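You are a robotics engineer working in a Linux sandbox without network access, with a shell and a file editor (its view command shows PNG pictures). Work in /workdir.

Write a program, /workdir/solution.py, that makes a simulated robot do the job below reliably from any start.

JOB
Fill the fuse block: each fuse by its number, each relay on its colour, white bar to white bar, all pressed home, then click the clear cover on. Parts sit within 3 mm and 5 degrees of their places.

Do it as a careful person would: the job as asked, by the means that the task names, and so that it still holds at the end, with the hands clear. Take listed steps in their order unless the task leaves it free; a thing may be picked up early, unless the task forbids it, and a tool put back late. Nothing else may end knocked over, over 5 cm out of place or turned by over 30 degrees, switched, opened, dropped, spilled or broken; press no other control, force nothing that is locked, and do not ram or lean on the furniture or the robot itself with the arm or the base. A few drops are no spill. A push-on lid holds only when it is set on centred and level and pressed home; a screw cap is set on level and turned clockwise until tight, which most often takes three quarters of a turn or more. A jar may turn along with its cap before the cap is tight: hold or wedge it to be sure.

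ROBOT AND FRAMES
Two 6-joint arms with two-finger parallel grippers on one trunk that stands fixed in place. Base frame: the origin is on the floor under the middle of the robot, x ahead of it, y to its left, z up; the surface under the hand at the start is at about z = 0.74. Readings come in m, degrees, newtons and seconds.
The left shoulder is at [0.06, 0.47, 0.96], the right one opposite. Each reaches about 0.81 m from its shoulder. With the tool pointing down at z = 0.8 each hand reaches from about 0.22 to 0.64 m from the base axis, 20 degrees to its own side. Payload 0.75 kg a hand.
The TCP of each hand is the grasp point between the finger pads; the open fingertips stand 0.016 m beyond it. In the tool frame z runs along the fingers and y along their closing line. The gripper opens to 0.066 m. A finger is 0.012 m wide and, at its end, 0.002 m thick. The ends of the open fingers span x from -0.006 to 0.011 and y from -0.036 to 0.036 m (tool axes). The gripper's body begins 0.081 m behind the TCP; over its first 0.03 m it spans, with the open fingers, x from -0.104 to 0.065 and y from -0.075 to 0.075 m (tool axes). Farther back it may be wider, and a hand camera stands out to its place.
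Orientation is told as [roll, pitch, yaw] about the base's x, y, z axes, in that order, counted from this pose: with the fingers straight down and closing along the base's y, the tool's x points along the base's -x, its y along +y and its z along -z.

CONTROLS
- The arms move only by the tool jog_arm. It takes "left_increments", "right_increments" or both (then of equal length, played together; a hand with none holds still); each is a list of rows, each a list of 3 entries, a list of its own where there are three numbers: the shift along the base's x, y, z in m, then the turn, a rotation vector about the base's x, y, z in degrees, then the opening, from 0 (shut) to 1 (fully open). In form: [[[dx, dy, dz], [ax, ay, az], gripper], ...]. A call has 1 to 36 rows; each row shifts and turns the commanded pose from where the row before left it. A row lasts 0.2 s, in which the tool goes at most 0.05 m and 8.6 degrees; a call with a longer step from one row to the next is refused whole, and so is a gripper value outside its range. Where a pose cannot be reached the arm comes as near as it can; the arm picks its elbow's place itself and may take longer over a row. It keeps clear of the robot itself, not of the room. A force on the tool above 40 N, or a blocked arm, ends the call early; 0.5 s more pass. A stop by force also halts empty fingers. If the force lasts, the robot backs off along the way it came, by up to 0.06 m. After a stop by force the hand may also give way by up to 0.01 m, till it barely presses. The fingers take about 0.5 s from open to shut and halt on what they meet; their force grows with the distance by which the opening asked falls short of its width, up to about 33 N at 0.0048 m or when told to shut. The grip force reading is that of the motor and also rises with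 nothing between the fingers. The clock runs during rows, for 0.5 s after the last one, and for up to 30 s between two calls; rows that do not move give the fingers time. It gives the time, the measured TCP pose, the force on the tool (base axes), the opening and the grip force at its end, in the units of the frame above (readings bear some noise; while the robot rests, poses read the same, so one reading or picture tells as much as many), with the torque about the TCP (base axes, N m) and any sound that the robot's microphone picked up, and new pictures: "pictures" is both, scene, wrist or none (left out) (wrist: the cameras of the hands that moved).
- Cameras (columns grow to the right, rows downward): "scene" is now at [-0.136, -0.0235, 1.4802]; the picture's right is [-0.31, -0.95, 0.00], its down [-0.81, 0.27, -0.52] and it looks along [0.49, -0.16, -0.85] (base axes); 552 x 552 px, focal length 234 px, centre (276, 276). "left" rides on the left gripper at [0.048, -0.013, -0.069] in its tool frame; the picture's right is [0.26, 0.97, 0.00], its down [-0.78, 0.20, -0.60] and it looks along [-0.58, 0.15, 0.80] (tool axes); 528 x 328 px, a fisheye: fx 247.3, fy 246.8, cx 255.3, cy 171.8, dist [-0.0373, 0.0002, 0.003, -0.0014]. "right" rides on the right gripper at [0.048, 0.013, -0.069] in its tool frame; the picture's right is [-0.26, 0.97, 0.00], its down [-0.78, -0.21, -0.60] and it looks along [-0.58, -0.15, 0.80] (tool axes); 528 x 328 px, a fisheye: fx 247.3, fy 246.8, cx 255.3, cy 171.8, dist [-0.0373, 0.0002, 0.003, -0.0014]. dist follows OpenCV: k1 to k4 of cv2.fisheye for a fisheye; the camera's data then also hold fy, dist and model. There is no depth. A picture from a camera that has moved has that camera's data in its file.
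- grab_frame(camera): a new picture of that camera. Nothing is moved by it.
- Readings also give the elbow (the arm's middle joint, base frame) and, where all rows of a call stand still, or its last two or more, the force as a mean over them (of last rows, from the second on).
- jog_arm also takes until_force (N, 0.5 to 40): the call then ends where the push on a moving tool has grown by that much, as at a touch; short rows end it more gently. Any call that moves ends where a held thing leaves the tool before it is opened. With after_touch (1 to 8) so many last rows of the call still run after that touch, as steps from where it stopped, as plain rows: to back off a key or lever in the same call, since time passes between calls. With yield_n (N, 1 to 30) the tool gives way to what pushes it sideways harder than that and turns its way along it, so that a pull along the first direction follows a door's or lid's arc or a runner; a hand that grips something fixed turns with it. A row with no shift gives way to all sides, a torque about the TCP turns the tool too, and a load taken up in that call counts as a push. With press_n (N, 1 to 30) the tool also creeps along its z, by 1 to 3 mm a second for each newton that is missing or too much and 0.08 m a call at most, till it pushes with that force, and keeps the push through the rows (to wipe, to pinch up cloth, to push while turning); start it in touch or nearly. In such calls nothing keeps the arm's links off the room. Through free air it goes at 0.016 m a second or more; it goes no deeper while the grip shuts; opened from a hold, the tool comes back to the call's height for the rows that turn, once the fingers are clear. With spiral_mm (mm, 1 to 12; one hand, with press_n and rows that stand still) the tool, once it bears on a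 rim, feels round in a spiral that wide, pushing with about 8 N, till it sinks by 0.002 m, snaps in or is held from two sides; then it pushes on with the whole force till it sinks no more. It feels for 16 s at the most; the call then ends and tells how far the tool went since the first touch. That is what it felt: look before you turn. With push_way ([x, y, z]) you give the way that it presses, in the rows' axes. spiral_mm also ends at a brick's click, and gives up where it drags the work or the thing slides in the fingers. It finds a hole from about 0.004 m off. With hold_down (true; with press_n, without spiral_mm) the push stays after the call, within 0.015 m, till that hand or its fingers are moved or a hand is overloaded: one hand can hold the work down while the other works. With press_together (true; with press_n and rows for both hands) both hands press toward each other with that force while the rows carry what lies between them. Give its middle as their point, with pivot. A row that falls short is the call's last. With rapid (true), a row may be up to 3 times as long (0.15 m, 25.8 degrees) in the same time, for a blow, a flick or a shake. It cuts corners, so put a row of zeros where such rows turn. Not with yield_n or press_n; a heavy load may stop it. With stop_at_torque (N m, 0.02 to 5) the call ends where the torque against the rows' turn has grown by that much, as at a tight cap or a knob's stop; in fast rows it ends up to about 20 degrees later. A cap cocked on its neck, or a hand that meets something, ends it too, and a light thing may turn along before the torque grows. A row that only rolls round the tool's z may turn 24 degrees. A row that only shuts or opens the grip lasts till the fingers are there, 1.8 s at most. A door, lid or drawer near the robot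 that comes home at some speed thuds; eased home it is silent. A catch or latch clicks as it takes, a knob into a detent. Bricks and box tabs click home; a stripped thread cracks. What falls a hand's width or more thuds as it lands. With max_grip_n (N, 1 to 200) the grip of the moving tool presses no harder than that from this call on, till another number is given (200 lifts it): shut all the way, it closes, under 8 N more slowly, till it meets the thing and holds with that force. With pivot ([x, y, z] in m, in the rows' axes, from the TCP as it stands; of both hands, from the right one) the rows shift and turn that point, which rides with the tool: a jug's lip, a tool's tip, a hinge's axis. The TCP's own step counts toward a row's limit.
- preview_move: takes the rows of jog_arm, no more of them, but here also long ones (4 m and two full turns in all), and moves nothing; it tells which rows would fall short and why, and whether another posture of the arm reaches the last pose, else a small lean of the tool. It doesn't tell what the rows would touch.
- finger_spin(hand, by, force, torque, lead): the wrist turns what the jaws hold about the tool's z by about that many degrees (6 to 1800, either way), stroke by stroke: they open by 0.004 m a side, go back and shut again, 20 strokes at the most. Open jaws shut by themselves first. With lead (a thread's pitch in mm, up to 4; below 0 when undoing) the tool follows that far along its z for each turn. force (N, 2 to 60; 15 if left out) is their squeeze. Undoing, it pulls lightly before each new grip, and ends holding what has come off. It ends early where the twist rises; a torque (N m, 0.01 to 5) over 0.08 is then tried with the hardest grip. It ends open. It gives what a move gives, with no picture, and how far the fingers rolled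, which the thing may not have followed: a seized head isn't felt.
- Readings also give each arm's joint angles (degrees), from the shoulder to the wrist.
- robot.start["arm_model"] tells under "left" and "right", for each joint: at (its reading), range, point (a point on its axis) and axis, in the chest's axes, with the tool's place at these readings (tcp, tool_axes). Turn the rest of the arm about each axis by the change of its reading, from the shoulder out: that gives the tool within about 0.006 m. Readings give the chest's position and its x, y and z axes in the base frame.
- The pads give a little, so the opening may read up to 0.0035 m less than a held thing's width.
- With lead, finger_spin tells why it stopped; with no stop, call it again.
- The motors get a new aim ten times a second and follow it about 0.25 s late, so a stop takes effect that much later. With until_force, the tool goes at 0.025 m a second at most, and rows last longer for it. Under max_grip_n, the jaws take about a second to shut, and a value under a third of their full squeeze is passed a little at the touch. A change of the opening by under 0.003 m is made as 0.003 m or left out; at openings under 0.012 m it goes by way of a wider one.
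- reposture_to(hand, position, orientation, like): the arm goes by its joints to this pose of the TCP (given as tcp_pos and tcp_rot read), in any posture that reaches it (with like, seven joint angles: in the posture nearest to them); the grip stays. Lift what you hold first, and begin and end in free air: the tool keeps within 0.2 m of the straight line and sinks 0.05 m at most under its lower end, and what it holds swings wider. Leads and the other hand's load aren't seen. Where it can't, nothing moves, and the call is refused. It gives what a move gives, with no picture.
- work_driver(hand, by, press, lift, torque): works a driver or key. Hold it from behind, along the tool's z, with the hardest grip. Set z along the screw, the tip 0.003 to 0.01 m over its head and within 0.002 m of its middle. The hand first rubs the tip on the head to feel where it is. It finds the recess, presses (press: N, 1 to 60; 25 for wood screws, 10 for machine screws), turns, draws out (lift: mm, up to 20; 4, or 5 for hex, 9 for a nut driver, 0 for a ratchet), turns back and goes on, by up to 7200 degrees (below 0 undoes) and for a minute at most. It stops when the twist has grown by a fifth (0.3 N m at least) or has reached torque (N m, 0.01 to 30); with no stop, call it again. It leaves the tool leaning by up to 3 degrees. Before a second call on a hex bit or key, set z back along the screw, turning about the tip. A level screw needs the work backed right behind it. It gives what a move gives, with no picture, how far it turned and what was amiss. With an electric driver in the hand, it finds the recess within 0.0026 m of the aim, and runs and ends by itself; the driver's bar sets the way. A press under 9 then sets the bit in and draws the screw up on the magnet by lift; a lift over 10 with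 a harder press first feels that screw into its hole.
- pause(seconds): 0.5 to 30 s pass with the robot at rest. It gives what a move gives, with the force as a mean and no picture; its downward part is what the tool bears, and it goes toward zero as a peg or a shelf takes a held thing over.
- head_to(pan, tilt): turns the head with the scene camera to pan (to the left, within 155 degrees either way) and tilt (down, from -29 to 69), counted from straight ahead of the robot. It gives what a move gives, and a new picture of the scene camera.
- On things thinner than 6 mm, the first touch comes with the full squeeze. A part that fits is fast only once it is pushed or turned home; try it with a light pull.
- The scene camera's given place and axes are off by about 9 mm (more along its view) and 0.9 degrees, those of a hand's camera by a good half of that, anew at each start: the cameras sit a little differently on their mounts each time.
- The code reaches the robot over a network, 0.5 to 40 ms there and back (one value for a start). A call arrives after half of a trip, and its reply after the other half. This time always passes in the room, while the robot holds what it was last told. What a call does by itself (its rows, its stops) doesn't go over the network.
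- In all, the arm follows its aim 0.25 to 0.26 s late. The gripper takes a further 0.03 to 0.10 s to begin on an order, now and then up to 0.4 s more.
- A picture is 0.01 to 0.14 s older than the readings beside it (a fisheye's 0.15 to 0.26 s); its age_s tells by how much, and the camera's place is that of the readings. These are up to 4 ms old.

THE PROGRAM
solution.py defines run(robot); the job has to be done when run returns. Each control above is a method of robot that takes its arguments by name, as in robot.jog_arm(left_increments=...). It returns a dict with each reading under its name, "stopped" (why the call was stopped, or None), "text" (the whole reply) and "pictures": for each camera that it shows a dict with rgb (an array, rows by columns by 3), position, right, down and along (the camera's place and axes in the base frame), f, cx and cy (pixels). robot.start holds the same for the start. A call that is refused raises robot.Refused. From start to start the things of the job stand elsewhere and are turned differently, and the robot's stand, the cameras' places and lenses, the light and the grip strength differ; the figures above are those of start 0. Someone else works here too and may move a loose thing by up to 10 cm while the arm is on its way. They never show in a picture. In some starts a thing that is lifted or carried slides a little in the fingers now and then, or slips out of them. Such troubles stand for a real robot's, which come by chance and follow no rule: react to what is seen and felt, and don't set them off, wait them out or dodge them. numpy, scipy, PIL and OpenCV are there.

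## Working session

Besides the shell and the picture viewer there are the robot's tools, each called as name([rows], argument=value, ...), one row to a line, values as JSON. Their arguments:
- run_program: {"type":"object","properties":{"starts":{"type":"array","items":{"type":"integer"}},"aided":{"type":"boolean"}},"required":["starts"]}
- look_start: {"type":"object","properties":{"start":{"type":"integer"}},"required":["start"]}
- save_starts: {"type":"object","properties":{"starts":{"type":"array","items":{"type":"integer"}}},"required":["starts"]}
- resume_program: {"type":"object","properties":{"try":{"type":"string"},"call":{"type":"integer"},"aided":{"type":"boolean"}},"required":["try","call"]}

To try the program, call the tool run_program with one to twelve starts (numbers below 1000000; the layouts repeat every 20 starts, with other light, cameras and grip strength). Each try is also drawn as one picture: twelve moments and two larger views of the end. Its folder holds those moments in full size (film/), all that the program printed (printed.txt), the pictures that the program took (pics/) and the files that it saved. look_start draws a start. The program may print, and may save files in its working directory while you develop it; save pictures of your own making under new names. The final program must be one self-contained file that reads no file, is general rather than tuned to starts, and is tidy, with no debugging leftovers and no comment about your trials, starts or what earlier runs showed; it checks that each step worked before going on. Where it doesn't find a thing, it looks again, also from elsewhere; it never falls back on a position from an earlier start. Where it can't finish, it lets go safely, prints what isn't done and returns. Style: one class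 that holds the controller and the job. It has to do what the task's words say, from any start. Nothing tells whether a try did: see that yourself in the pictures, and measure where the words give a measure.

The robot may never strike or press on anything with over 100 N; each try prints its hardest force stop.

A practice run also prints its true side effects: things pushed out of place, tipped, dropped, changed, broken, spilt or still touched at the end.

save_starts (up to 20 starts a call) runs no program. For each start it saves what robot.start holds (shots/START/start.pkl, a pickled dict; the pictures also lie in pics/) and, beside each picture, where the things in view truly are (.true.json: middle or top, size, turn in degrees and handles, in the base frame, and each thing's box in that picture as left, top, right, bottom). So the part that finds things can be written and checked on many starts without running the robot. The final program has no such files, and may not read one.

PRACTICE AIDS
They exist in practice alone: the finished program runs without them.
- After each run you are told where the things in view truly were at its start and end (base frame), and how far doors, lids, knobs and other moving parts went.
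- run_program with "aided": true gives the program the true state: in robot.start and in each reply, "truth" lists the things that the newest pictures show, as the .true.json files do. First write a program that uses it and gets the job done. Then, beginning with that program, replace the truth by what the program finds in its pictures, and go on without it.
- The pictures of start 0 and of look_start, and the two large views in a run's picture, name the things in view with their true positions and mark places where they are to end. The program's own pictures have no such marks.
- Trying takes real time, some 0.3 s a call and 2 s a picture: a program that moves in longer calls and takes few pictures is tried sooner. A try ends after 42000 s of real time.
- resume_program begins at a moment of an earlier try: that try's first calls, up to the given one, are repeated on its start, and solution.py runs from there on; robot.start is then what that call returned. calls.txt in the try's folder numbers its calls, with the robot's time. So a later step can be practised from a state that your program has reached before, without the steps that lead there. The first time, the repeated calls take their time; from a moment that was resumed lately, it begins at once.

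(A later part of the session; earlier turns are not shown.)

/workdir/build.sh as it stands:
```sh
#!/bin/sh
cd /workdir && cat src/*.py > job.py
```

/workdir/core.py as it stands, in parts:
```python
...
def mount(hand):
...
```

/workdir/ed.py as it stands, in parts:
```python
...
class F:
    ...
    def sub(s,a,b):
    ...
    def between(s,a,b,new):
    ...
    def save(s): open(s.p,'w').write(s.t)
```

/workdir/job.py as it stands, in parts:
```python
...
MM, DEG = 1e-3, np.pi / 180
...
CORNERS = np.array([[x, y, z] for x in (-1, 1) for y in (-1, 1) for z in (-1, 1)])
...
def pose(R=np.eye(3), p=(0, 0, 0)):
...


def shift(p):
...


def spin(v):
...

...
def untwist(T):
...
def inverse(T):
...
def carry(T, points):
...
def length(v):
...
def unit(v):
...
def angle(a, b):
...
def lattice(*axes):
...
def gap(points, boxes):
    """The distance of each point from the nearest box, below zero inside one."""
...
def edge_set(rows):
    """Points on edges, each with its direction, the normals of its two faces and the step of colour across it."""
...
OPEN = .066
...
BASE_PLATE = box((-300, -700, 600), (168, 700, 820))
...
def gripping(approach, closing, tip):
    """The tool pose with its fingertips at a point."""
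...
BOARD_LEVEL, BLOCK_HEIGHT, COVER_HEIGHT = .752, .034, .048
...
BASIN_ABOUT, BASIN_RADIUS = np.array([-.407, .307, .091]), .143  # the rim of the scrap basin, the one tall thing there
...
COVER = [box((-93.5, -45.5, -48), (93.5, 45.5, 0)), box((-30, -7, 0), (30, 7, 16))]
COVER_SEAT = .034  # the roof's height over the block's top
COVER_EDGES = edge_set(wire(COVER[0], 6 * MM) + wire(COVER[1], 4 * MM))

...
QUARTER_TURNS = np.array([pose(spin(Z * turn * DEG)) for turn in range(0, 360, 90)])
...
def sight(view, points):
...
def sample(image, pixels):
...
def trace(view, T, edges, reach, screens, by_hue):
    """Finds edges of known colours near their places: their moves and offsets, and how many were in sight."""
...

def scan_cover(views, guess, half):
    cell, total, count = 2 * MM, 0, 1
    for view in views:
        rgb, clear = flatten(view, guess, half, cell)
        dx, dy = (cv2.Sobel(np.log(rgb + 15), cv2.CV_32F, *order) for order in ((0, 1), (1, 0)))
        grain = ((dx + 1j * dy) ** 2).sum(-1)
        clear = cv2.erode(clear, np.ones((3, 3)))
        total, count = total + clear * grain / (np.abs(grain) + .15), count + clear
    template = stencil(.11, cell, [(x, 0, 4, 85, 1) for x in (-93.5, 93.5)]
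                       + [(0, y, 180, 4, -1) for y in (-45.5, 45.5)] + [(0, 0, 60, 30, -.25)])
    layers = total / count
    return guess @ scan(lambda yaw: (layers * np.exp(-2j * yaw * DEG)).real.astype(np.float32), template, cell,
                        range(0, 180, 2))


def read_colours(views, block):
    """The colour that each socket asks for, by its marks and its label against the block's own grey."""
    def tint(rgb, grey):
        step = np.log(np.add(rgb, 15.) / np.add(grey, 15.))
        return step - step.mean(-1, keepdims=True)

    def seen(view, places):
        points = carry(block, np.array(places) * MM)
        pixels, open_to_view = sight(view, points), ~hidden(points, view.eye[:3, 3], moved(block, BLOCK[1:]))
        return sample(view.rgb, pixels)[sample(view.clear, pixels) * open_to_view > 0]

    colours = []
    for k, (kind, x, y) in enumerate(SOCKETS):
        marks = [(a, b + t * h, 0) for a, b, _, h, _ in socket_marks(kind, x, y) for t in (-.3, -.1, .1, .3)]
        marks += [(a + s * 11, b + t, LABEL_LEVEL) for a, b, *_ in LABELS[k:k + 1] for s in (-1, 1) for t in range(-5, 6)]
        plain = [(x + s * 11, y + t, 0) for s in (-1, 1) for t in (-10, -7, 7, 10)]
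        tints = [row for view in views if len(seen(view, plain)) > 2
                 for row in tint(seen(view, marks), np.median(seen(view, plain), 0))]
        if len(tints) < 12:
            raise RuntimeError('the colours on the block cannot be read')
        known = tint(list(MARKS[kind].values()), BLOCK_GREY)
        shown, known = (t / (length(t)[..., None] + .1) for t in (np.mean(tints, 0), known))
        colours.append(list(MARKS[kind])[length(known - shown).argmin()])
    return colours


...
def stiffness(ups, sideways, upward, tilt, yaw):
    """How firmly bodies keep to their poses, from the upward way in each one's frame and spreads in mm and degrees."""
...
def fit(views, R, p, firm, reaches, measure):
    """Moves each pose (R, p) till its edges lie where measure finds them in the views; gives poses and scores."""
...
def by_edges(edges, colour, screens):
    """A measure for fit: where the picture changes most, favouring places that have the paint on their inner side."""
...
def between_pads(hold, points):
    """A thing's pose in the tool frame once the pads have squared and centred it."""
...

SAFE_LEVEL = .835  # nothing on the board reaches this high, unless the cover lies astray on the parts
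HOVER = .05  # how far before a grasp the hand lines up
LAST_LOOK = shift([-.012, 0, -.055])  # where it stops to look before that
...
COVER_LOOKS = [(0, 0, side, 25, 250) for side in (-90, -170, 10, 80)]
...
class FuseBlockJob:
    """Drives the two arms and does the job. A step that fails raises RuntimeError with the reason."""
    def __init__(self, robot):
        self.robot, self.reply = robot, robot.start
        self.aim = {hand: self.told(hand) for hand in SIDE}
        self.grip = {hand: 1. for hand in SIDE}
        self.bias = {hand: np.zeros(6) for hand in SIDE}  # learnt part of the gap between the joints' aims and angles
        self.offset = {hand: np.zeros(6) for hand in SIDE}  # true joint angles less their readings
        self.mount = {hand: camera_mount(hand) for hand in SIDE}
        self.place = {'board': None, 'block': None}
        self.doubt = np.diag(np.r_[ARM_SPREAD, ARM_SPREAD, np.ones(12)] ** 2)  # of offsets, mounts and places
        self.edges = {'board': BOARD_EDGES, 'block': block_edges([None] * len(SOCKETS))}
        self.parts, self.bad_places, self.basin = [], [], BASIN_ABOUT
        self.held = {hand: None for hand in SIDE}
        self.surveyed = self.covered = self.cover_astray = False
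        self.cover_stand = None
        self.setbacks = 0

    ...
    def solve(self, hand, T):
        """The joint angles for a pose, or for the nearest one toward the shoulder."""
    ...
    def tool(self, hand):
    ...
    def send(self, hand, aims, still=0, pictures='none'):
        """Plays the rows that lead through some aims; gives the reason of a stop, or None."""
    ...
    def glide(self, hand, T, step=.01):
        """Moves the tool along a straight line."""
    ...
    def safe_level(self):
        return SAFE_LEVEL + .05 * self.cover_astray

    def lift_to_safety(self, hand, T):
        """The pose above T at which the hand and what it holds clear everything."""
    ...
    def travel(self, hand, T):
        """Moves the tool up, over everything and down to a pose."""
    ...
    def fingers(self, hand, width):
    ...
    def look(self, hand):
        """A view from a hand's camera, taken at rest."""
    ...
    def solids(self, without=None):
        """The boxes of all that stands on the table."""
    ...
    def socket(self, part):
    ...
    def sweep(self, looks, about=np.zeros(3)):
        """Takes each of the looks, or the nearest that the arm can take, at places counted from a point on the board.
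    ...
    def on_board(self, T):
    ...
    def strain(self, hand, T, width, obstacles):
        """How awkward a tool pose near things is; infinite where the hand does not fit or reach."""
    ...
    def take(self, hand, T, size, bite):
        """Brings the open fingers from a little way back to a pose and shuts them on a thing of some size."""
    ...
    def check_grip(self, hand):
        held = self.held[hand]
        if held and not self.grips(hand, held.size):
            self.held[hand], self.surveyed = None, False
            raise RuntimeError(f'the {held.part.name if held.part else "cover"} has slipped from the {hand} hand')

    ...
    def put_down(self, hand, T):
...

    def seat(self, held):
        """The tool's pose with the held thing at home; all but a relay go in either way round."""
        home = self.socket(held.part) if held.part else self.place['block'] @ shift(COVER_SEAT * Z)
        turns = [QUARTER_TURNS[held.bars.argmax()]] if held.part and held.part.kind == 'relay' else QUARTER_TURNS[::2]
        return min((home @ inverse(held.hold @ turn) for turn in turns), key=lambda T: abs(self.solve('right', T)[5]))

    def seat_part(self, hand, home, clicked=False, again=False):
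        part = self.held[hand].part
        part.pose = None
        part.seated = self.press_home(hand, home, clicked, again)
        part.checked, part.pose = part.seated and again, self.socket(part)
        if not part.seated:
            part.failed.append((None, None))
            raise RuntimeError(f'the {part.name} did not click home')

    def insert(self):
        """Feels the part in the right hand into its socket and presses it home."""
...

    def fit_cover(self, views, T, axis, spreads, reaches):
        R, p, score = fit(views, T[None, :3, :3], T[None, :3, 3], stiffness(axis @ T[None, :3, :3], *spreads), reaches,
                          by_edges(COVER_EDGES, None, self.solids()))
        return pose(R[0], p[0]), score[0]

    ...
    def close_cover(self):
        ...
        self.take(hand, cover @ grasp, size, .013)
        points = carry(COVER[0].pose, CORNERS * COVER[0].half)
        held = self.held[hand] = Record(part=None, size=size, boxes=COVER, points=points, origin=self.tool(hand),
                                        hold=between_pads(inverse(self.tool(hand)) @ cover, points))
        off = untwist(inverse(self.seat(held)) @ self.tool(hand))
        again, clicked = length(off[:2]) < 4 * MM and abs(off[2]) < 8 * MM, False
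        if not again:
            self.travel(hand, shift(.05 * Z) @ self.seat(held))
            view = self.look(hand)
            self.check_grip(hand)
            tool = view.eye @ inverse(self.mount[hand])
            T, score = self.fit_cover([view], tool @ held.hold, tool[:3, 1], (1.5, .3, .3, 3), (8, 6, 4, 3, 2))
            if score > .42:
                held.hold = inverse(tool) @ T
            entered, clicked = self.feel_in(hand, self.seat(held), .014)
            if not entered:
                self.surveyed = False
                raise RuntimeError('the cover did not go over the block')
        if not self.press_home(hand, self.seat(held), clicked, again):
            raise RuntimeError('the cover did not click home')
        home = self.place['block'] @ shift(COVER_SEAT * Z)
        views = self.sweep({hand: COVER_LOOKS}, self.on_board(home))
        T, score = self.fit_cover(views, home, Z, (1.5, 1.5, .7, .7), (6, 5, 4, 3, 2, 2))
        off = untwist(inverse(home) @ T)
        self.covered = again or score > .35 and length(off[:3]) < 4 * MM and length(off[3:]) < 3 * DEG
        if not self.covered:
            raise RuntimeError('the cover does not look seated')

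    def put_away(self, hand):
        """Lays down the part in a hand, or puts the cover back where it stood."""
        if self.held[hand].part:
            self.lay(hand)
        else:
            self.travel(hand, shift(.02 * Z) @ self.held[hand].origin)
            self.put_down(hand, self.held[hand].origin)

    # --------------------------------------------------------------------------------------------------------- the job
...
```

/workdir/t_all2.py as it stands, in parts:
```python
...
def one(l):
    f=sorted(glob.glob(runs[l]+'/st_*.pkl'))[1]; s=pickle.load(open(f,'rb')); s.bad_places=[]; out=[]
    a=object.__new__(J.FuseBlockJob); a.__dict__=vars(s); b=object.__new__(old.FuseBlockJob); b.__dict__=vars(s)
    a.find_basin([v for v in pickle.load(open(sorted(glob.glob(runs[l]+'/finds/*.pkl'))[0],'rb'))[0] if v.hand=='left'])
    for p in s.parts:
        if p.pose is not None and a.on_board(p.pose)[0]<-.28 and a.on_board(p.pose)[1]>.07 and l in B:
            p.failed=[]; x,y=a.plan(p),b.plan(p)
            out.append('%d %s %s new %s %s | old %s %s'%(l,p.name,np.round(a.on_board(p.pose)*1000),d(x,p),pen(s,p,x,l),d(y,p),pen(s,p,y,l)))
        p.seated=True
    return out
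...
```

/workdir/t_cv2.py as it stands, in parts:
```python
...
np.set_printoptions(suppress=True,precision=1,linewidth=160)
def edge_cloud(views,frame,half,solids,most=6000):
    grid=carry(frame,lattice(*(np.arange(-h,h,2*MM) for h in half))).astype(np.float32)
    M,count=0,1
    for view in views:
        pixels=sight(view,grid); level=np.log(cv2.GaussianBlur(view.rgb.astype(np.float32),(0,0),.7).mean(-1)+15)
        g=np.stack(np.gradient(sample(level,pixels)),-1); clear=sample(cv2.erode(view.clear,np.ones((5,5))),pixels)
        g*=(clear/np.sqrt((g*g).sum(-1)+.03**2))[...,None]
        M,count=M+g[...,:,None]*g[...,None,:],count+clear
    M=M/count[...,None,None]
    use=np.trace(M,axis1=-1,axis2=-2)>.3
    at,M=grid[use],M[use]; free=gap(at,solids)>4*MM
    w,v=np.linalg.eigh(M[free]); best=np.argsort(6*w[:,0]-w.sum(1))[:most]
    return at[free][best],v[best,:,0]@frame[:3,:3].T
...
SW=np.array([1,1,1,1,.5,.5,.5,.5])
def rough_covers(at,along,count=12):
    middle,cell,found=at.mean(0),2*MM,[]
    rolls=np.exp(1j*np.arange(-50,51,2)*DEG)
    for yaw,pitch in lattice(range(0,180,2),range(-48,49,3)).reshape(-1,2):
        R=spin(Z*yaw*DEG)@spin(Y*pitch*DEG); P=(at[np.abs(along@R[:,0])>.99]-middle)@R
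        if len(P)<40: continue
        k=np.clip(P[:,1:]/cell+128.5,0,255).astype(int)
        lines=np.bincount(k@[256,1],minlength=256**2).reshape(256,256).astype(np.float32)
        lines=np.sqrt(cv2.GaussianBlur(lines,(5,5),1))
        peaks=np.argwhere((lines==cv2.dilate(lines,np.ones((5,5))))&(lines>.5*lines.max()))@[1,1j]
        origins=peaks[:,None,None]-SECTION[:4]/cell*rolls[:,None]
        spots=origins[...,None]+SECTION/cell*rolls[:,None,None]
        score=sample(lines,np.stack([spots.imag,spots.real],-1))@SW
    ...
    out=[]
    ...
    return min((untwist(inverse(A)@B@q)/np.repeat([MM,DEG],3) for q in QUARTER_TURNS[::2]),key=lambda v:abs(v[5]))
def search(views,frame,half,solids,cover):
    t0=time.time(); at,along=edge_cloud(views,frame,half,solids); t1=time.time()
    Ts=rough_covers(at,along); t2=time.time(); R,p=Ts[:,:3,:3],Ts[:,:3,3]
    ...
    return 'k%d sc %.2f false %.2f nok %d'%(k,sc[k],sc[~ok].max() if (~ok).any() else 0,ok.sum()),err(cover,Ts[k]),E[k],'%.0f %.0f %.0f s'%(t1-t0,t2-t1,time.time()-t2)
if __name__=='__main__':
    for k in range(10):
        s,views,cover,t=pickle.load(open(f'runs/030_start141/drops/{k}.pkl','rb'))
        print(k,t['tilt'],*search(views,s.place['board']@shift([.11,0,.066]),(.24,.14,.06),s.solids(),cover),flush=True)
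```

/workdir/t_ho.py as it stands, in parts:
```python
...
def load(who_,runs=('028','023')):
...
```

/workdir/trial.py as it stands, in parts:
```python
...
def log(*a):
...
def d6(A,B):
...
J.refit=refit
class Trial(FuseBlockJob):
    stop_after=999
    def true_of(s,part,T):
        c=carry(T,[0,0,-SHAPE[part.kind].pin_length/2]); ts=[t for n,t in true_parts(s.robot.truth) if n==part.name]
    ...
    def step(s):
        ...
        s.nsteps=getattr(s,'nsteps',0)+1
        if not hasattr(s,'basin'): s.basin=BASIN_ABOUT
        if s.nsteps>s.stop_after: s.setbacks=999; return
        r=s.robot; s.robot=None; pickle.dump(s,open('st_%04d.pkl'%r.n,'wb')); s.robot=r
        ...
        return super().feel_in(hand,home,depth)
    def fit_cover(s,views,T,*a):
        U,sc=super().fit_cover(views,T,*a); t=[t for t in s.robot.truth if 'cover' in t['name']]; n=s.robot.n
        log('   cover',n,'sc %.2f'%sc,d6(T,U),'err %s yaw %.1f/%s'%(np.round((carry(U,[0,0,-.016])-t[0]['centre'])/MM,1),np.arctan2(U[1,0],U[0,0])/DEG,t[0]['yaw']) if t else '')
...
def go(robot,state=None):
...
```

View /workdir/v/m.png

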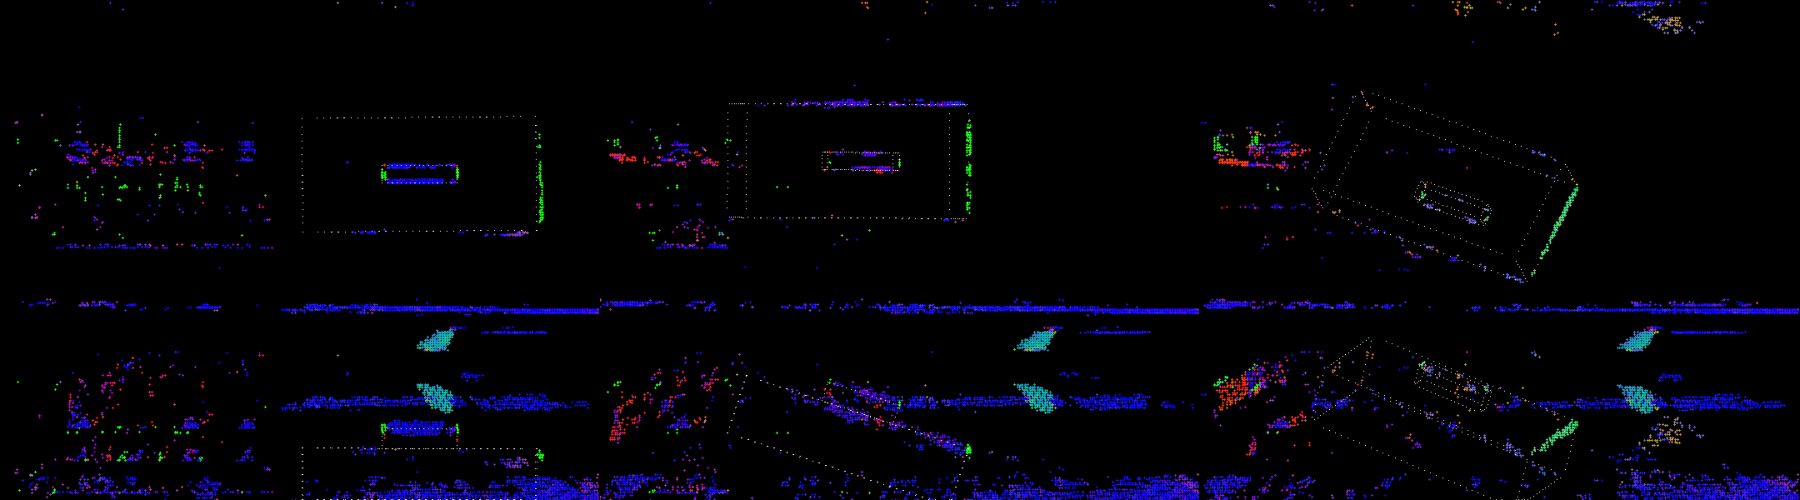

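View /workdir/v/n.png

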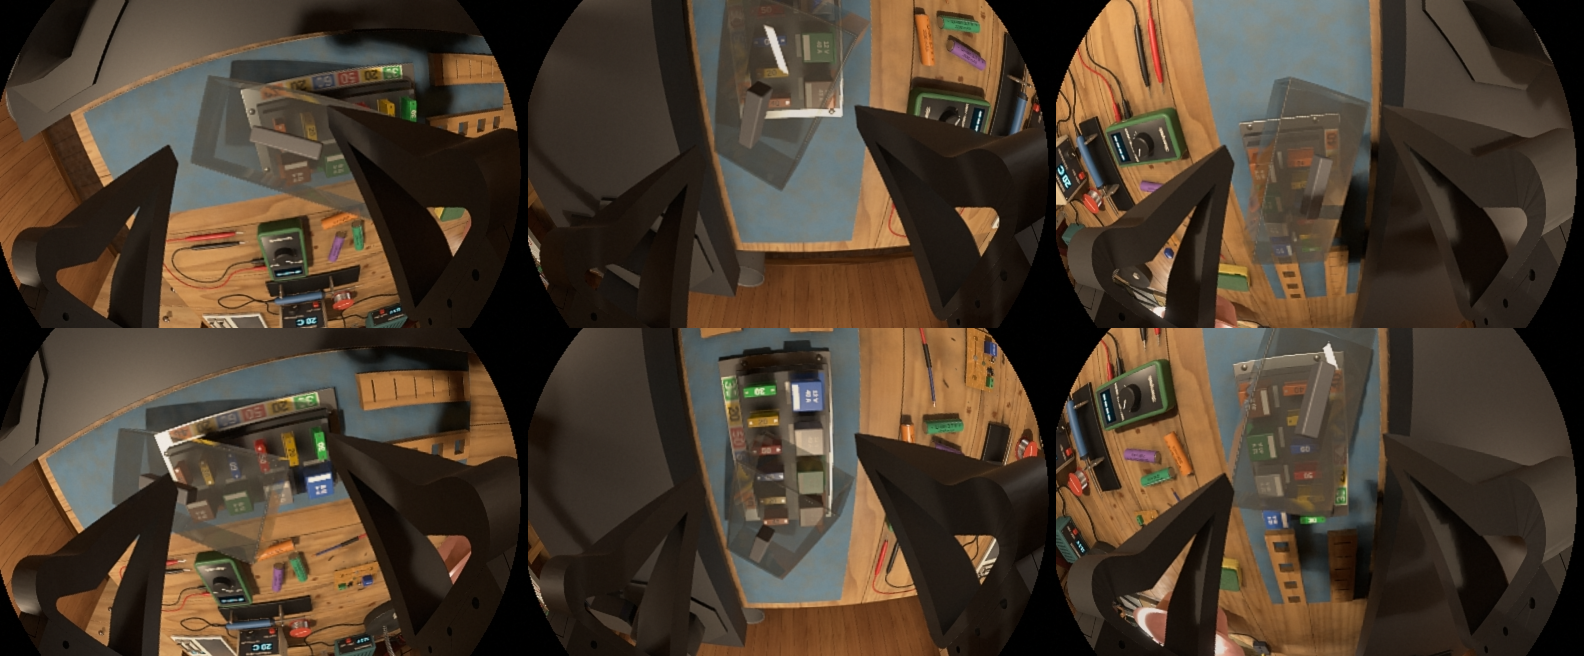

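```bash
cd /workdir && python3 - <<'EOF'
s=open('t_cv2.py').read()
s=s.replace("most=6000):","most=6000,c=.03,kk=6):").replace("+.03**2","+c**2").replace("free=gap(at,solids)>4*MM","free=(gap(at,solids)>4*MM)&(gap(at,[BASE_PLATE])>.04)").replace("6*w[:,0]-w.sum(1)","kk*w[:,0]-w.sum(1)")
s=s.replace("def search(views,frame,half,solids,cover):\n    t0=time.time(); at,along=edge_cloud(views,frame,half,solids)","def search(views,frame,half,solids,cover,**kw):\n    t0=time.time(); at,along=edge_cloud(views,frame,half,solids,**kw)")
s=s.replace("count=12):","count=24):")
s=s[:s.index("if __name__")]+'''if __name__=='__main__':
  for kw in eval(sys.argv[1]):
    print(kw); out=[]
    for k in range(9):
        s,views,cover,t=pickle.load(open(f'runs/030_start141/drops/{k}.pkl','rb'))
        r=search(views,s.place['board']@shift([.11,0,.066]),(.24,.12,.06),s.solids(),cover,**kw); out.append(r[0].replace('sc ','').replace('false ','/').replace('nok ','n'))
    print(' | '.join(out),r[-1],flush=True)
'''
open('t_cv2.py','w').write(s)
EOF
(OMP_NUM_THREADS=1 python3 t_cv2.py "[dict(),dict(c=.015),dict(most=3000)]" > /tmp/a.txt &  OMP_NUM_THREADS=1 python3 t_cv2.py "[dict(c=.015,kk=12),dict(c=.015,most=12000),dict(c=.008,kk=12)]" > /tmp/b.txt; wait); cat /tmp/a.txt /tmp/b.txt
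```

```text
{}
k0 0.54 /0.37 n8 | k0 0.61 /0.32 n6 | k0 0.57 /0.40 n8 | k0 0.59 /0.34 n7 | k0 0.58 /0.35 n5 | k1 0.57 /0.34 n8 | k0 0.56 /0.34 n6 | k0 0.61 /0.34 n7 | k13 0.58 /0.26 n2 5 1 2 s
{'c': 0.015}
k0 0.54 /0.35 n9 | k0 0.61 /0.34 n6 | k1 0.58 /0.41 n6 | k0 0.59 /0.31 n6 | k1 0.58 /0.34 n5 | k0 0.57 /0.33 n9 | k1 0.56 /0.32 n6 | k0 0.61 /0.34 n8 | k0 0.57 /0.27 n1 6 1 2 s
{'most': 3000}
k0 0.54 /0.36 n7 | k0 0.60 /0.26 n7 | k1 0.57 /0.40 n7 | k0 0.59 /0.32 n8 | k0 0.58 /0.39 n5 | k1 0.58 /0.31 n7 | k0 0.56 /0.35 n6 | k0 0.61 /0.31 n7 | k0 0.58 /0.26 n2 5 0 2 s
{'c': 0.015, 'kk': 12}
k2 0.54 /0.35 n9 | k0 0.60 /0.33 n8 | k0 0.57 /0.35 n6 | k4 0.59 /0.29 n6 | k0 0.58 /0.36 n4 | k1 0.58 /0.32 n7 | k0 0.55 /0.33 n8 | k0 0.61 /0.28 n6 | k16 0.58 /0.27 n1 6 1 2 s
{'c': 0.015, 'most': 12000}
k3 0.54 /0.35 n8 | k0 0.61 /0.32 n6 | k0 0.57 /0.34 n9 | k1 0.59 /0.29 n8 | k1 0.58 /0.35 n5 | k1 0.57 /0.34 n8 | k0 0.56 /0.34 n8 | k0 0.61 /0.30 n8 | k1 0.58 /0.27 n2 6 1 1 s
{'c': 0.008, 'kk': 12}
k4 0.54 /0.35 n11 | k0 0.60 /0.29 n7 | k0 0.57 /0.28 n7 | k0 0.59 /0.28 n7 | k0 0.58 /0.32 n4 | k2 0.58 /0.33 n5 | k0 0.56 /0.29 n10 | k0 0.61 /0.32 n6 | k8 0.27 /0.27 n0 6 1 1 s
```

```bash
cd /workdir && ls -d runs/*/covers | wc -l; ls runs/023_start114/covers runs/029_start146/covers runs/029_start144/covers | tr '\n' ' '; echo; grep -n "cover" runs/029_start146/log.txt | head -30; grep -n "cover" runs/023_start114/log.txt | head -24
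```

```text
36
runs/023_start114/covers: 0903.pkl 0905.pkl 0959.pkl 0967.pkl 0969.pkl 0979.pkl 0987.pkl 0995.pkl 1005.pkl 1013.pkl 1021.pkl 1031.pkl 1039.pkl 1041.pkl  runs/029_start144/covers: 0681.pkl 0683.pkl 0737.pkl 0739.pkl 0748.pkl 0775.pkl  runs/029_start146/covers: 0642.pkl 0644.pkl 0698.pkl 0706.pkl 0715.pkl 0725.pkl 0733.pkl 0742.pkl 0753.pkl 0761.pkl 0771.pkl 0781.pkl 0789.pkl 0798.pkl 0808.pkl 0816.pkl 0825.pkl 0836.pkl 0844.pkl 0854.pkl 0864.pkl 0872.pkl 0881.pkl 0891.pkl 0899.pkl 0908.pkl 0919.pkl 0927.pkl 0937.pkl 0947.pkl 0956.pkl 0965.pkl 0975.pkl 0983.pkl 0992.pkl 1003.pkl 1011.pkl 1021.pkl 1031.pkl 1039.pkl 1048.pkl 1058.pkl 1066.pkl 1075.pkl 1086.pkl 1094.pkl 1104.pkl 1114.pkl 1122.pkl 1131.pkl 1141.pkl 1149.pkl 1158.pkl 1169.pkl 1177.pkl 1187.pkl 1197.pkl 1205.pkl 1214.pkl 1224.pkl 1232.pkl 1241.pkl 1252.pkl 1261.pkl 1271.pkl 1281.pkl 1289.pkl 1298.pkl 1308.pkl 1316.pkl 1325.pkl 1336.pkl 1344.pkl 1354.pkl 1364.pkl 1372.pkl 1381.pkl 1391.pkl 1399.pkl 1408.pkl 1419.pkl 1427.pkl 1437.pkl 1447.pkl 1455.pkl 1464.pkl 
329:close_cover 634 t=1000
330:   cover 642 sc 0.60 [ 0.9 -0.5 -1. ] [0.2 0.  0.8] err [ 1.1 -1.2 -0.8] yaw -5.7/174.0
331:   cover 642 sc 0.25 [1.1 0.7 1.8] [0.5 0.1 0.7] err [  1.5  -1.9 -10.1] yaw -5.8/174.0
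332:   cover 642 sc 0.23 [ 1.3 -1.8  1.6] [1.2 1.7 0.6] err [146.9   3.4  21.5] yaw -87.9/174.0
333:   cover 642 sc 0.35 [-0.2  0.   0.4] [1.1 0.4 0.4] err [-169.8  -63.1   34.9] yaw -90.1/174.0
334:   cover 642 sc 0.27 [ 0.7 -1.8  0.5] [ 3.2 -0.1 -0.3] err [ 26.6 148.4  52.6] yaw -90.7/174.0
335:   cover 644 sc 0.72 [ 0.1  0.3 -0.2] [-0.   0.  -0.2] err [ 1.2 -0.9 -1. ] yaw -5.9/174.0
340:!! 654 RuntimeError('the cover has slipped from the right hand')
342:close_cover 689 t=1117
343:   cover 698 sc 0.25 [1.6 0.5 0. ] [ 0.1  0.  -1. ] err [ 115.5 -169.   -21.9] yaw -91.4/-114.0
344:   cover 698 sc 0.21 [ 1.   1.3 -0.2] [-0.1  0.1  0.3] err [  98.3 -174.2  -34. ] yaw -90.0/-114.0
345:   cover 698 sc 0.23 [ 1.1 -1.5  0.6] [0.5 0.9 0.5] err [ 100.  -130.2   -1.3] yaw -83.8/-114.0
346:   cover 698 sc 0.26 [-0.1 -1.   1.5] [ 2.6 -0.5 -0.4] err [  64.9 -143.1   13.7] yaw -90.7/-114.0
347:   cover 698 sc 0.25 [-0.  -0.8 -0.7] [-2.1 -0.7 -0.1] err [-117.4   -8.1   29.7] yaw -90.4/-114.0
348:   cover 706 sc 0.30 [ 0.7  1.2 -0.4] [-0.2 -0.1  0.3] err [-63.8  70.9 -22.1] yaw -90.1/-114.0
349:   cover 706 sc 0.36 [ 0.5  0.2 -0.4] [-0.   0.2 -0.1] err [-58.8  71.2 -34.1] yaw -90.4/-114.0
350:   cover 706 sc 0.31 [ 0.5  0.9 -2. ] [-1.1 -0.4 -0.1] err [-60.4  70.9  -3.7] yaw -90.4/-114.0
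351:   cover 706 sc 0.29 [ 0.4  0.2 -0.6] [-3.4  0.5  0.1] err [-130.9  201.8   11.7] yaw -90.2/-114.0
352:   cover 706 sc 0.21 [ 0.4  0.  -0.4] [-0.5 -0.6  0.4] err [-116.1  225.4   29.9] yaw -90.0/-114.0
353:   cover 715 sc 0.26 [ 1.2 -0.4  0.3] [-0.2  0.1  0.7] err [ 138.5 -164.6  -21.7] yaw -89.7/-114.0
354:   cover 715 sc 0.24 [ 1.1 -0.8 -0.1] [-0.   0.1 -0.2] err [ 144.3 -174.6  -34. ] yaw -84.6/-114.0
355:   cover 715 sc 0.26 [ 0.5  0.3 -1.1] [-1.1 -0.2 -0.2] err [ 129.3 -129.9   -3.1] yaw -86.5/-114.0
356:   cover 715 sc 0.24 [ 0.7 -0.1 -0.1] [-0.4  0.1 -0.2] err [ 115.1 -146.    12. ] yaw -86.5/-114.0
357:   cover 715 sc 0.23 [ 1.2 -0.4  0.2] [-1.1 -0.2 -1.8] err [ 104.5 -164.5   30.3] yaw -88.1/-114.0
358:!! 715 RuntimeError('the cover is not found')
359:close_cover 717 t=1196
360:   cover 725 sc 0.24 [-0.3  1.  -0.1] [ 0.1  0.  -0.8] err [ 114.1 -149.   -22. ] yaw -91.1/-114.0
361:   cover 725 sc 0.24 [ 0.6 -1.3  0.1] [ 0.1 -0.  -0.3] err [ 105.8 -153.9  -33.8] yaw -90.6/-114.0
362:   cover 725 sc 0.20 [ 1.5 -1.6  1.7] [2.4 2.2 1.1] err [  96.2 -162.1   -0.2] yaw -87.2/-114.0
363:   cover 725 sc 0.36 [0.6 0.4 0.6] [ 0.8 -0.1  0.3] err [-220.6 -228.    13.4] yaw -90.1/-114.0
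401:close_cover 895 t=1460
402:   cover 903 sc 0.60 [ 0.8 -0.2 -0.9] [-0.1  0.1  0. ] err [ 1.3  0.8 -1. ] yaw -89.7/-90.0
403:   cover 903 sc 0.29 [-2.9 -0.5  1.2] [-0.3  0.1 -0. ] err [  1.    0.5 -10.9] yaw -89.8/-90.0
404:   cover 903 sc 0.28 [-1.3  2.  -4. ] [ 1.8 -0.1 -0. ] err [141.9  19.5  15.8] yaw -89.8/-90.0
405:   cover 903 sc 0.37 [ 1.3  1.3 -1.5] [ 3.6  1.4 -0.2] err [141.8   5.2  32.4] yaw -89.9/-90.0
406:   cover 903 sc 0.31 [0.5 1.8 0.4] [-2.  -0.2 -1.1] err [-101.3   18.7   52.3] yaw -88.9/-90.0
407:   cover 905 sc 0.48 [-0.6  0.4 -0.3] [-0.  -0.1 -0.5] err [ 1.7  1.4 -1.3] yaw -90.2/-90.0
412:!! 915 RuntimeError('the cover has slipped from the right hand')
414:close_cover 950 t=1570
415:   cover 959 sc 0.28 [0.2 0.8 0.1] [-0.1 -0.1  0.4] err [  4.6  -2.1 -28.8] yaw 88.4/-90.0
416:   cover 959 sc 0.27 [-0.9  0.8  0.2] [ 0.4 -0.1  0.7] err [ 136.4 -177.4  -41. ] yaw -89.2/-90.0
417:   cover 959 sc 0.28 [-0.4  2.9 -3.6] [-5.1 -0.3 -0.1] err [ -1.1  -8.1 -12.5] yaw -90.1/-90.0
418:   cover 959 sc 0.28 [ 0.  -0.8 -0.7] [-0.4  0.1 -0.1] err [-137.4 -126.6    4.5] yaw -90.0/-90.0
419:   cover 959 sc 0.35 [-1.3  1.7 -1.3] [ 0.3  0.6 -0.7] err [97.2 -8.9 21.7] yaw -88.7/-90.0
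420:   cover 967 sc 0.42 [1.  1.3 0.2] [-0.1 -0.1  0.2] err [-20.8 280.6 -28.5] yaw -89.7/-90.0
421:   cover 967 sc 0.26 [ 0.2 -0.8  0.1] [-0.   0.   0.1] err [ 17.2 269.4 -40.6] yaw -89.8/-90.0
422:   cover 967 sc 0.25 [ 0.2 -0.6  1.1] [ 1.2 -0.2  0.3] err [ 2.  29.4 -7.8] yaw -89.7/-90.0
423:   cover 967 sc 0.33 [-0.  -0.8  0.7] [-0.6 -0.4  0.8] err [-136.8  193.4    6.1] yaw -89.1/-90.0
424:   cover 967 sc 0.36 [-0.6 -0.6 -0.6] [ 2.3  0.4 -0.1] err [140.4 -35.5  22.3] yaw -90.0/-90.0
425:   cover 969 sc 0.16 [ 1.7  0.1 -0.1] [ 0.  -0.   0.6] err [-20.7 278.9 -28.6] yaw -89.1/-90.0
426:!! 969 RuntimeError('the cover is not where it was')
427:close_cover 971 t=1626
428:   cover 979 sc 0.31 [-0.3  0.6 -0.1] [-0.1 -0.1  0.9] err [  8.7  -0.6 -29. ] yaw 84.9/-90.0
429:   cover 979 sc 0.27 [-0.7  1.2 -0.1] [ 0.1  0.  -0.3] err [ 166.5 -111.4  -41.3] yaw -84.3/-90.0
```

```bash
cd /workdir && cat > t_cv5.py <<'EOF'
from t_cv2 import *
import os
runs=sorted(glob.glob('runs/*/covers'))[int(sys.argv[1])::2]; out=[]
for d in runs:
    run=os.path.dirname(d); fs=sorted(os.listdir(d))
    if len(fs)<2 or '030' in run: continue
    views,_,_,_,solids=pickle.load(open(d+'/'+fs[0],'rb')); cover=pickle.load(open(d+'/'+fs[1],'rb'))[2]
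    st=[f for f in sorted(glob.glob(run+'/st_*.pkl')) if int(f[-8:-4])<int(fs[0][:4])]
    if not st: continue
    s=pickle.load(open(st[-1],'rb'))
    r=search(views,s.place['board']@shift([.22,0,.066]),(.16,.12,.06),solids,cover,c=.02,most=4000)
    out.append(run[-3:]+' v%d '%len(views)+r[0].replace('sc ','').replace('false ','/').replace('nok ','n')+' e%.1f'%np.abs(r[2]).max())
print(' | '.join(out))
EOF
(OMP_NUM_THREADS=1 python3 t_cv5.py 0 > /tmp/a.txt 2>&1 &  OMP_NUM_THREADS=1 python3 t_cv5.py 1 > /tmp/b.txt 2>&1; wait); cat /tmp/a.txt /tmp/b.txt
```

```text
t67 v4 k1 0.61 /0.36 n9 e0.5 | t96 v4 k2 0.63 /0.25 n9 e0.6 | 104 v4 k6 0.65 /0.35 n10 e0.5 | 108 v4 k0 0.58 /0.27 n13 e0.9 | 114 v4 k16 0.60 /0.35 n8 e0.7 | 117 v4 k0 0.51 /0.34 n11 e0.6 | 120 v4 k2 0.57 /0.35 n8 e0.5 | 122 v4 k1 0.55 /0.33 n9 e1.3 | 126 v4 k0 0.63 /0.33 n15 e0.5 | 129 v4 k1 0.63 /0.32 n10 e0.8 | 132 v4 k1 0.61 /0.37 n9 e0.4 | 136 v4 k0 0.61 /0.32 n9 e0.8 | 141 v4 k1 0.58 /0.32 n11 e0.7 | 144 v4 k18 0.66 /0.38 n11 e0.7 | 146 v4 k2 0.61 /0.28 n13 e0.4 | 151 v4 k23 0.60 /0.34 n10 e0.5 | 154 v4 k1 0.62 /0.38 n11 e0.6 | 159 v4 k4 0.52 /0.32 n5 e0.9
t92 v4 k5 0.58 /0.33 n15 e0.5 | 103 v4 k2 0.60 /0.30 n12 e1.1 | 105 v4 k0 0.59 /0.37 n10 e0.7 | 111 v4 k19 0.54 /0.32 n14 e0.5 | 115 v4 k20 0.61 /0.40 n9 e1.1 | 119 v4 k1 0.57 /0.40 n9 e0.3 | 121 v4 k2 0.62 /0.35 n14 e0.8 | 123 v4 k0 0.63 /0.37 n9 e0.7 | 127 v4 k1 0.58 /0.34 n11 e0.9 | 130 v4 k1 0.59 /0.36 n9 e0.8 | 133 v4 k5 0.58 /0.29 n9 e0.5 | 138 v4 k0 0.57 /0.35 n12 e0.4 | 142 v4 k0 0.65 /0.43 n8 e1.3 | 145 v4 k0 0.56 /0.37 n9 e0.9 | 147 v4 k1 0.57 /0.35 n9 e0.6 | 153 v4 k1 0.61 /0.38 n11 e0.6 | 155 v4 k20 0.60 /0.29 n10 e1.2
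```

```bash
cd /workdir && cat > t_cv6.py <<'EOF'
from t_cv2 import *
import os
for run,fs,stn in (('runs/023_start114',('0959','0967'),950),('runs/029_start146',('0698','0706'),689)):
    s=pickle.load(open(run+'/st_%04d.pkl'%stn,'rb')); views=[]
    for f in fs:
        v,_,_,_,solids=pickle.load(open(f'{run}/covers/{f}.pkl','rb')); views+=v
        r=search(views,s.place['board']@shift([.11,0,.066]),(.26,.12,.06),solids,s.place['block'],c=.02,most=4000)
        print(run,len(views),r[0],r[2])
for k in range(10):
    s,views,cover,t=pickle.load(open(f'runs/030_start141/drops/{k}.pkl','rb'))
    print(k,[search(v,s.place['board']@shift([.11,0,.066]),(.26,.12,.06),s.solids(),cover,c=.02,most=4000)[0].replace('sc ','').replace('false ','/').replace('nok ','n') for v in (views[:4],views[:4]+views[8:],views)])
EOF
python3 t_cv6.py
```

```text
runs/023_start114 4 k23 sc 0.53 false 0.53 nok 0 [82.3  2.6 39.6 -1.3 18.6 -0.5]
runs/023_start114 8 k0 sc 0.57 false 0.57 nok 0 [82.6  1.7 40.7 -0.3 19.  -0.2]
runs/029_start146 4 k23 sc 0.29 false 0.29 nok 0 [ 76.8 -58.   37.8  39.6 -25.3  29.8]
runs/029_start146 8 k0 sc 0.53 false 0.53 nok 0 [ 77.3  73.   32.2 -41.2   8.9 -22.3]
0 ['k2 0.60 /0.37 n9', 'k4 0.55 /0.41 n8', 'k0 0.54 /0.37 n7']
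1 ['k1 0.69 /0.37 n13', 'k0 0.65 /0.32 n6', 'k0 0.61 /0.42 n6']
2 ['k1 0.64 /0.34 n5', 'k1 0.58 /0.43 n10', 'k0 0.58 /0.41 n7']
3 ['k7 0.63 /0.28 n3', 'k0 0.58 /0.31 n11', 'k1 0.59 /0.29 n8']
4 ['k3 0.69 /0.52 n4', 'k0 0.58 /0.32 n6', 'k0 0.58 /0.39 n5']
5 ['k22 0.32 /0.32 n0', 'k1 0.57 /0.33 n7', 'k3 0.58 /0.34 n7']
6 ['k5 0.25 /0.25 n0', 'k0 0.54 /0.30 n8', 'k0 0.56 /0.33 n7']
7 ['k1 0.64 /0.32 n10', 'k0 0.62 /0.34 n5', 'k0 0.61 /0.32 n7']
8 ['k19 0.68 /0.26 n3', 'k0 0.57 /0.33 n7', 'k0 0.58 /0.27 n1']
9 ['k4 0.34 /0.34 n0', 'k7 0.46 /0.46 n0', 'k5 0.43 /0.43 n0']
```

```bash
cd /workdir && cat ed.py && rm -rf src_v5 && cp -r src src_v5 && python3 - <<'EOF'
from ed import F
F(3).between("def scan_cover(", "def read_colours(", '''def edge_cloud(views, frame, half, solids):
    """The points in a box, off the known things, at which the views agree best on an edge; with its directions."""
    grid, total, count = carry(frame, lattice(*(np.arange(-h, h, 2 * MM) for h in half))).astype(np.float32), 0, 1
    for view in views:
        pixels, level = sight(view, grid), np.log(cv2.GaussianBlur(view.rgb.astype(np.float32), (0, 0), .7).mean(-1) + 15)
        slope, clear = np.stack(np.gradient(sample(level, pixels)), -1), sample(cv2.erode(view.clear, np.ones((5, 5))), pixels)
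        slope *= (clear / np.hypot(length(slope), .02))[..., None]
        total, count = total + slope[..., :, None] * slope[..., None, :], count + clear
    use = np.trace(total, axis1=-2, axis2=-1) > .3 * count
    use[use] = (gap(grid[use], solids) > 4 * MM) & (gap(grid[use], [BASE_PLATE]) > .04)
    change, ways = np.linalg.eigh(total[use] / count[use][:, None, None])
    best = np.argsort(change @ [5, -1, -1])[:4000]
    return grid[use][best], ways[best, :, 0] @ frame[:3, :3].T


def scan_cover(at, along):
    """Rough poses of the cover, level or tilted, in a cloud of edges: by its cross section, then by handle and ends."""
    cell, middle, rolls, sections, poses = 2 * MM, at.mean(0), np.exp(1j * np.arange(-50, 51, 2) * DEG), [], []
    corners = COVER_SECTION / cell * rolls[:, None]
    for yaw, pitch in lattice(range(0, 180, 2), range(-48, 49, 3)).reshape(-1, 2):
        R = spin(Z * yaw * DEG) @ spin(Y * pitch * DEG)
        cells = np.clip((at[np.abs(along @ R[:, 0]) > .99] - middle) @ R[:, 1:] / cell + 128.5, 0, 255).astype(int)
        if len(cells) >= 40:
            lines = np.bincount(cells @ [1, 256], minlength=256 ** 2).reshape(256, 256).astype(np.float32)
            lines = np.sqrt(cv2.GaussianBlur(lines, (5, 5), 1))
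            peaks = np.argwhere((lines == cv2.dilate(lines, np.ones((5, 5)))) & (lines > .5 * lines.max())) @ [1j, 1]
            origins = peaks[:, None, None] - corners[:, :4]
            spots = origins[..., None] + corners[:, None]
            score = sample(lines, np.stack([spots.real, spots.imag], -1)) @ np.repeat([1, .5], 4)
            k = np.unravel_index(score.argmax(), score.shape)
            origin = (origins[k] - 128 - 128j) * cell
            sections.append((score[k], pose(R @ spin(X * np.angle(rolls[k[1]])), middle + R @ [0, origin.real, origin.imag])))
    for _, T in sorted(sections, key=lambda section: -section[0])[:300]:
        (x, y, z), way, steps = carry(inverse(T), at).T / MM, np.abs(along @ T[:3, :3]), np.arange(-300, 300, 2)[:, None]
        handle = x[(way[:, 0] > .97) & (np.abs(y) < 11) & (np.abs(z - 8) < 12)]
        ends = x[(way[:, 1] > .97) & (np.abs(y) < 46) & (np.abs(z) < 5)]
        score = np.sqrt((np.abs(handle - steps) < 30).sum(1))
        score += sum(np.sqrt((np.abs(ends - steps - end) < 3).sum(1)) for end in (-93.5, 93.5)) / 2
        T = T @ shift(X * steps[score.argmax()] * MM)
        if len(poses) < 24 and all(length(untwist(inverse(T) @ U) * np.repeat([1, .08], 3)) > 9 * MM for U in poses):
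            poses.append(T)
    return poses


''').save()
F(2).sub("COVER_EDGES = edge_set(", "COVER_SECTION = np.array([-45.5, 45.5, -7 + 16j, 7 + 16j, -7, 7, -45.5 - 48j, 45.5 - 48j]) * MM  # its corners, y + iz\nCOVER_EDGES = edge_set(").save()
F(5).sub("return SAFE_LEVEL + .05 * self.cover_astray","return SAFE_LEVEL + .05 * (self.cover_away and not self.held['right'])").sub("self.covered = self.cover_astray = False","self.covered = self.cover_away = False").sub("unless the cover lies astray on the parts","but for the cover once it is off its stand").sub("self.cover_stand = None","self.cover_stand = None  # the cover's first pose, in the board's frame").save()
f=F(6)
f.sub("""            self.held[hand], self.surveyed = None, False
""","""            self.held[hand], self.surveyed = None, self.surveyed and not held.part
""")
f.between("    def seat(self, held):","    def seat_part(",'''    def placing(self, held, at):
        """The right tool's pose with the held thing at a pose; all but a relay go there either way round."""
        turns = [QUARTER_TURNS[held.bars.argmax()]] if held.part and held.part.kind == 'relay' else QUARTER_TURNS[::2]
        return min((at @ inverse(held.hold @ turn) for turn in turns), key=lambda T: abs(self.solve('right', T)[5]))

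    def seat(self, held):
        return self.placing(held, self.socket(held.part) if held.part else self.place['block'] @ shift(COVER_SEAT * Z))

''')
f.between("    def fit_cover(","            view = self.look(hand)\n            self.check_grip(hand)\n            tool = view.eye @ inverse(self.mount[hand])\n            T, score = self.fit_cover",'''    def fit_cover(self, views, poses, axis, spreads, reaches):
        """The best of some poses of the cover once they are fitted to its edges, and its score."""
        R, p = np.array(poses)[:, :3, :3], np.array(poses)[:, :3, 3]
        R, p, score = fit(views, R, p, stiffness(axis @ R, *spreads), reaches, by_edges(COVER_EDGES, None, self.solids()))
        return pose(R[score.argmax()], p[score.argmax()]), score.max()

    def find_cover(self):
        """Looks for the cover on the board beside the block, then on the block and further afield."""
        views, best, least = [], None, .42
        for x, y in ((.22, 0), self.on_board(self.place['block'])[:2], (.12, 0), (.24, .12), (-.12, 0)):
            views += self.sweep({'right': COVER_LOOKS}, np.array([x, y, COVER_HEIGHT]))
            about = self.place['board'] @ shift([x, y, .066])
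            poses = views and scan_cover(*edge_cloud(views, about, (.19, .13, .06), self.solids()))
            if poses:
                T, score = self.fit_cover(views, poses, Z, (6, 5, 5, 3), (6, 5, 4, 3, 2, 2))
                if score > least:
                    best, least = T, score
            if least > .5:
                break
        if best is None:
            raise RuntimeError('the cover is not found')
        return best

    def take_cover(self, hand):
        cover, size = self.find_cover(), 2 * COVER[1].half[1]
        grasps = [gripping(-Z, side * Y, 3 * MM * Z) for side in (-1, 1)]
        grasp = min(grasps, key=lambda g: min(self.strain(hand, cover @ g, size + .02, []), 9)
                    + abs(self.solve(hand, cover @ g)[5]))
        self.grip[hand] = (size + .02) / OPEN
        self.travel(hand, cover @ grasp @ LAST_LOOK)
        cover, score = self.fit_cover([self.look(hand)], [cover], Z, (1.5, .2, .1, 1), (5, 4, 3, 2, 2))
        if score < .25:
            raise RuntimeError('the cover is not where it was')
        if not self.cover_away:
            self.cover_stand = inverse(self.place['board']) @ cover
        self.take(hand, cover @ grasp, size, .013)
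        points, self.cover_away = carry(COVER[0].pose, CORNERS * COVER[0].half), True
        self.held[hand] = Record(part=None, size=size, boxes=COVER, points=points,
                                 hold=between_pads(inverse(self.tool(hand)) @ cover, points))
        return self.held[hand]

    def close_cover(self):
        """Takes the cover by its handle, lines it up with the block, carries it over and clicks it on."""
        hand = 'right'
        held = self.take_cover(hand)
        off = untwist(inverse(self.seat(held)) @ self.tool(hand))
        again, clicked = length(off[:2]) < 4 * MM and abs(off[2]) < 8 * MM and length(off[3:]) < 8 * DEG, False
        if not again:
            over = self.lift_to_safety(hand, self.seat(held))
            self.travel(hand, pose(over[:3, :3], [*self.tool(hand)[:2, 3], over[2, 3]]))
            self.check_grip(hand)
            self.glide(hand, over, step=.02)
            self.check_grip(hand)
            self.glide(hand, shift(.05 * Z) @ self.seat(held))
''')
f.sub("self.fit_cover([view], tool @ held.hold,","self.fit_cover([view], [tool @ held.hold],").sub("self.fit_cover(views, home, Z,","self.fit_cover(views, [home], Z,")
f.sub("""            self.travel(hand, shift(.02 * Z) @ self.held[hand].origin)
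            self.put_down(hand, self.held[hand].origin)
""","""            T = self.placing(self.held[hand], self.place['board'] @ self.cover_stand)
            self.travel(hand, shift(.02 * Z) @ T)
            self.check_grip(hand)
            self.put_down(hand, T)
            self.cover_away = False
""").save()
s=open('trial.py').read()
s=s.replace("""    def fit_cover(s,views,T,*a):
        U,sc=super().fit_cover(views,T,*a);""","""    def fit_cover(s,views,Ts,*a):
        U,sc=super().fit_cover(views,Ts,*a); T=Ts[0];""")
s=s.replace("        if not hasattr(s,'basin'): s.basin=BASIN_ABOUT\n","")
s=s.replace("class Trial(FuseBlockJob):\n","class Trial(FuseBlockJob):\n    basin=BASIN_ABOUT; cover_away=False; cover_stand=None\n")
open('trial.py','w').write(s)
EOF
./build.sh
cat > t_cv7.py <<'EOF'
import pickle,trial,time
from job import *
np.set_printoptions(suppress=True,precision=1)
for k in (0,4,8):
    s,views,cover,t=pickle.load(open(f'runs/030_start141/drops/{k}.pkl','rb')); t0=time.time()
    P=scan_cover(*edge_cloud(views,s.place['board']@shift([.12,0,.066]),(.19,.13,.06),s.solids())); T,sc=FuseBlockJob.fit_cover(s,views,P,Z,(6,5,5,3),(6,5,4,3,2,2))
    print(len(P),sc,trial.d6(T,cover),time.time()-t0)
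EOF
python3 t_cv7.py
```

```text
"""dev helper: small edits of src files"""
class F:
    def __init__(s,name):
        import glob; s.p=name if str(name).endswith('.py') else glob.glob(f'/workdir/src/{name}_*.py')[0]; s.t=open(s.p).read()
    def sub(s,a,b):
        assert s.t.count(a)==1,(s.t.count(a),a); s.t=s.t.replace(a,b); return s
    def between(s,a,b,new):
        i=s.t.index(a); j=s.t.index(b,i) if b else len(s.t); s.t=s.t[:i]+new+s.t[j:]; return s
    def save(s): open(s.p,'w').write(s.t)
24 0.5408677890732332 [ 0.2 -0.   0. ] [   0.    0. -180.] 6.809790134429932
24 0.581688571217568 [-0. -0.  0.] [ 0. -0. -0.] 6.517851829528809
24 0.5847381289586053 [ 0.  0. -0.] [  -0.   -0. -180.] 6.781925439834595
```

```bash
cd /workdir && cat > exp_drop2.py <<'EOF'
"""dev: lets the cover go at places along its way, to practise the recovery"""
from trial import *
import trial
def arm(fracs):
    fracs=list(fracs); plain=FuseBlockJob.glide
    def glide(s,hand,T,step=.01):
        if step==.02 and s.held[hand] and fracs:
            f,dyaw,dy=fracs.pop(0); A=s.tool(hand); log('LET GO',f,dyaw,dy)
            plain(s,hand,pose(spin(Z*dyaw*DEG)@T[:3,:3],A[:3,3]+(T-A)[:3,3]*f+[dy,0,0]),step)
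            s.grip[hand]=.03/OPEN; s.send(hand,[shift(unit((T-A)[:3,3])*.015)@s.aim[hand]],still=2); s.send(hand,[shift(.04*Z)@s.aim[hand]]); s.fingers(hand,0)
            return plain(s,hand,shift(.04*Z)@T,step)
        plain(s,hand,T,step)
    Trial.glide=glide
EOF
cat > solution.py <<'EOF'
import sys; sys.path.insert(0,'/workdir')
import trial, exp_drop2
def run(robot):
    exp_drop2.arm([(.3,0,0),(.5,0,0),(.6,0,0),(.5,20,.02),(1,0,0)])
    trial.go(robot,'029_start141/st_0534.pkl')
EOF
ls runs/029_start141/st_053*; ls runs/029_start159/st_062* runs/029_start155/st_071*
```

```text
runs/029_start141/st_0534.pkl
runs/029_start155/st_0713.pkl
runs/029_start159/st_0628.pkl
```

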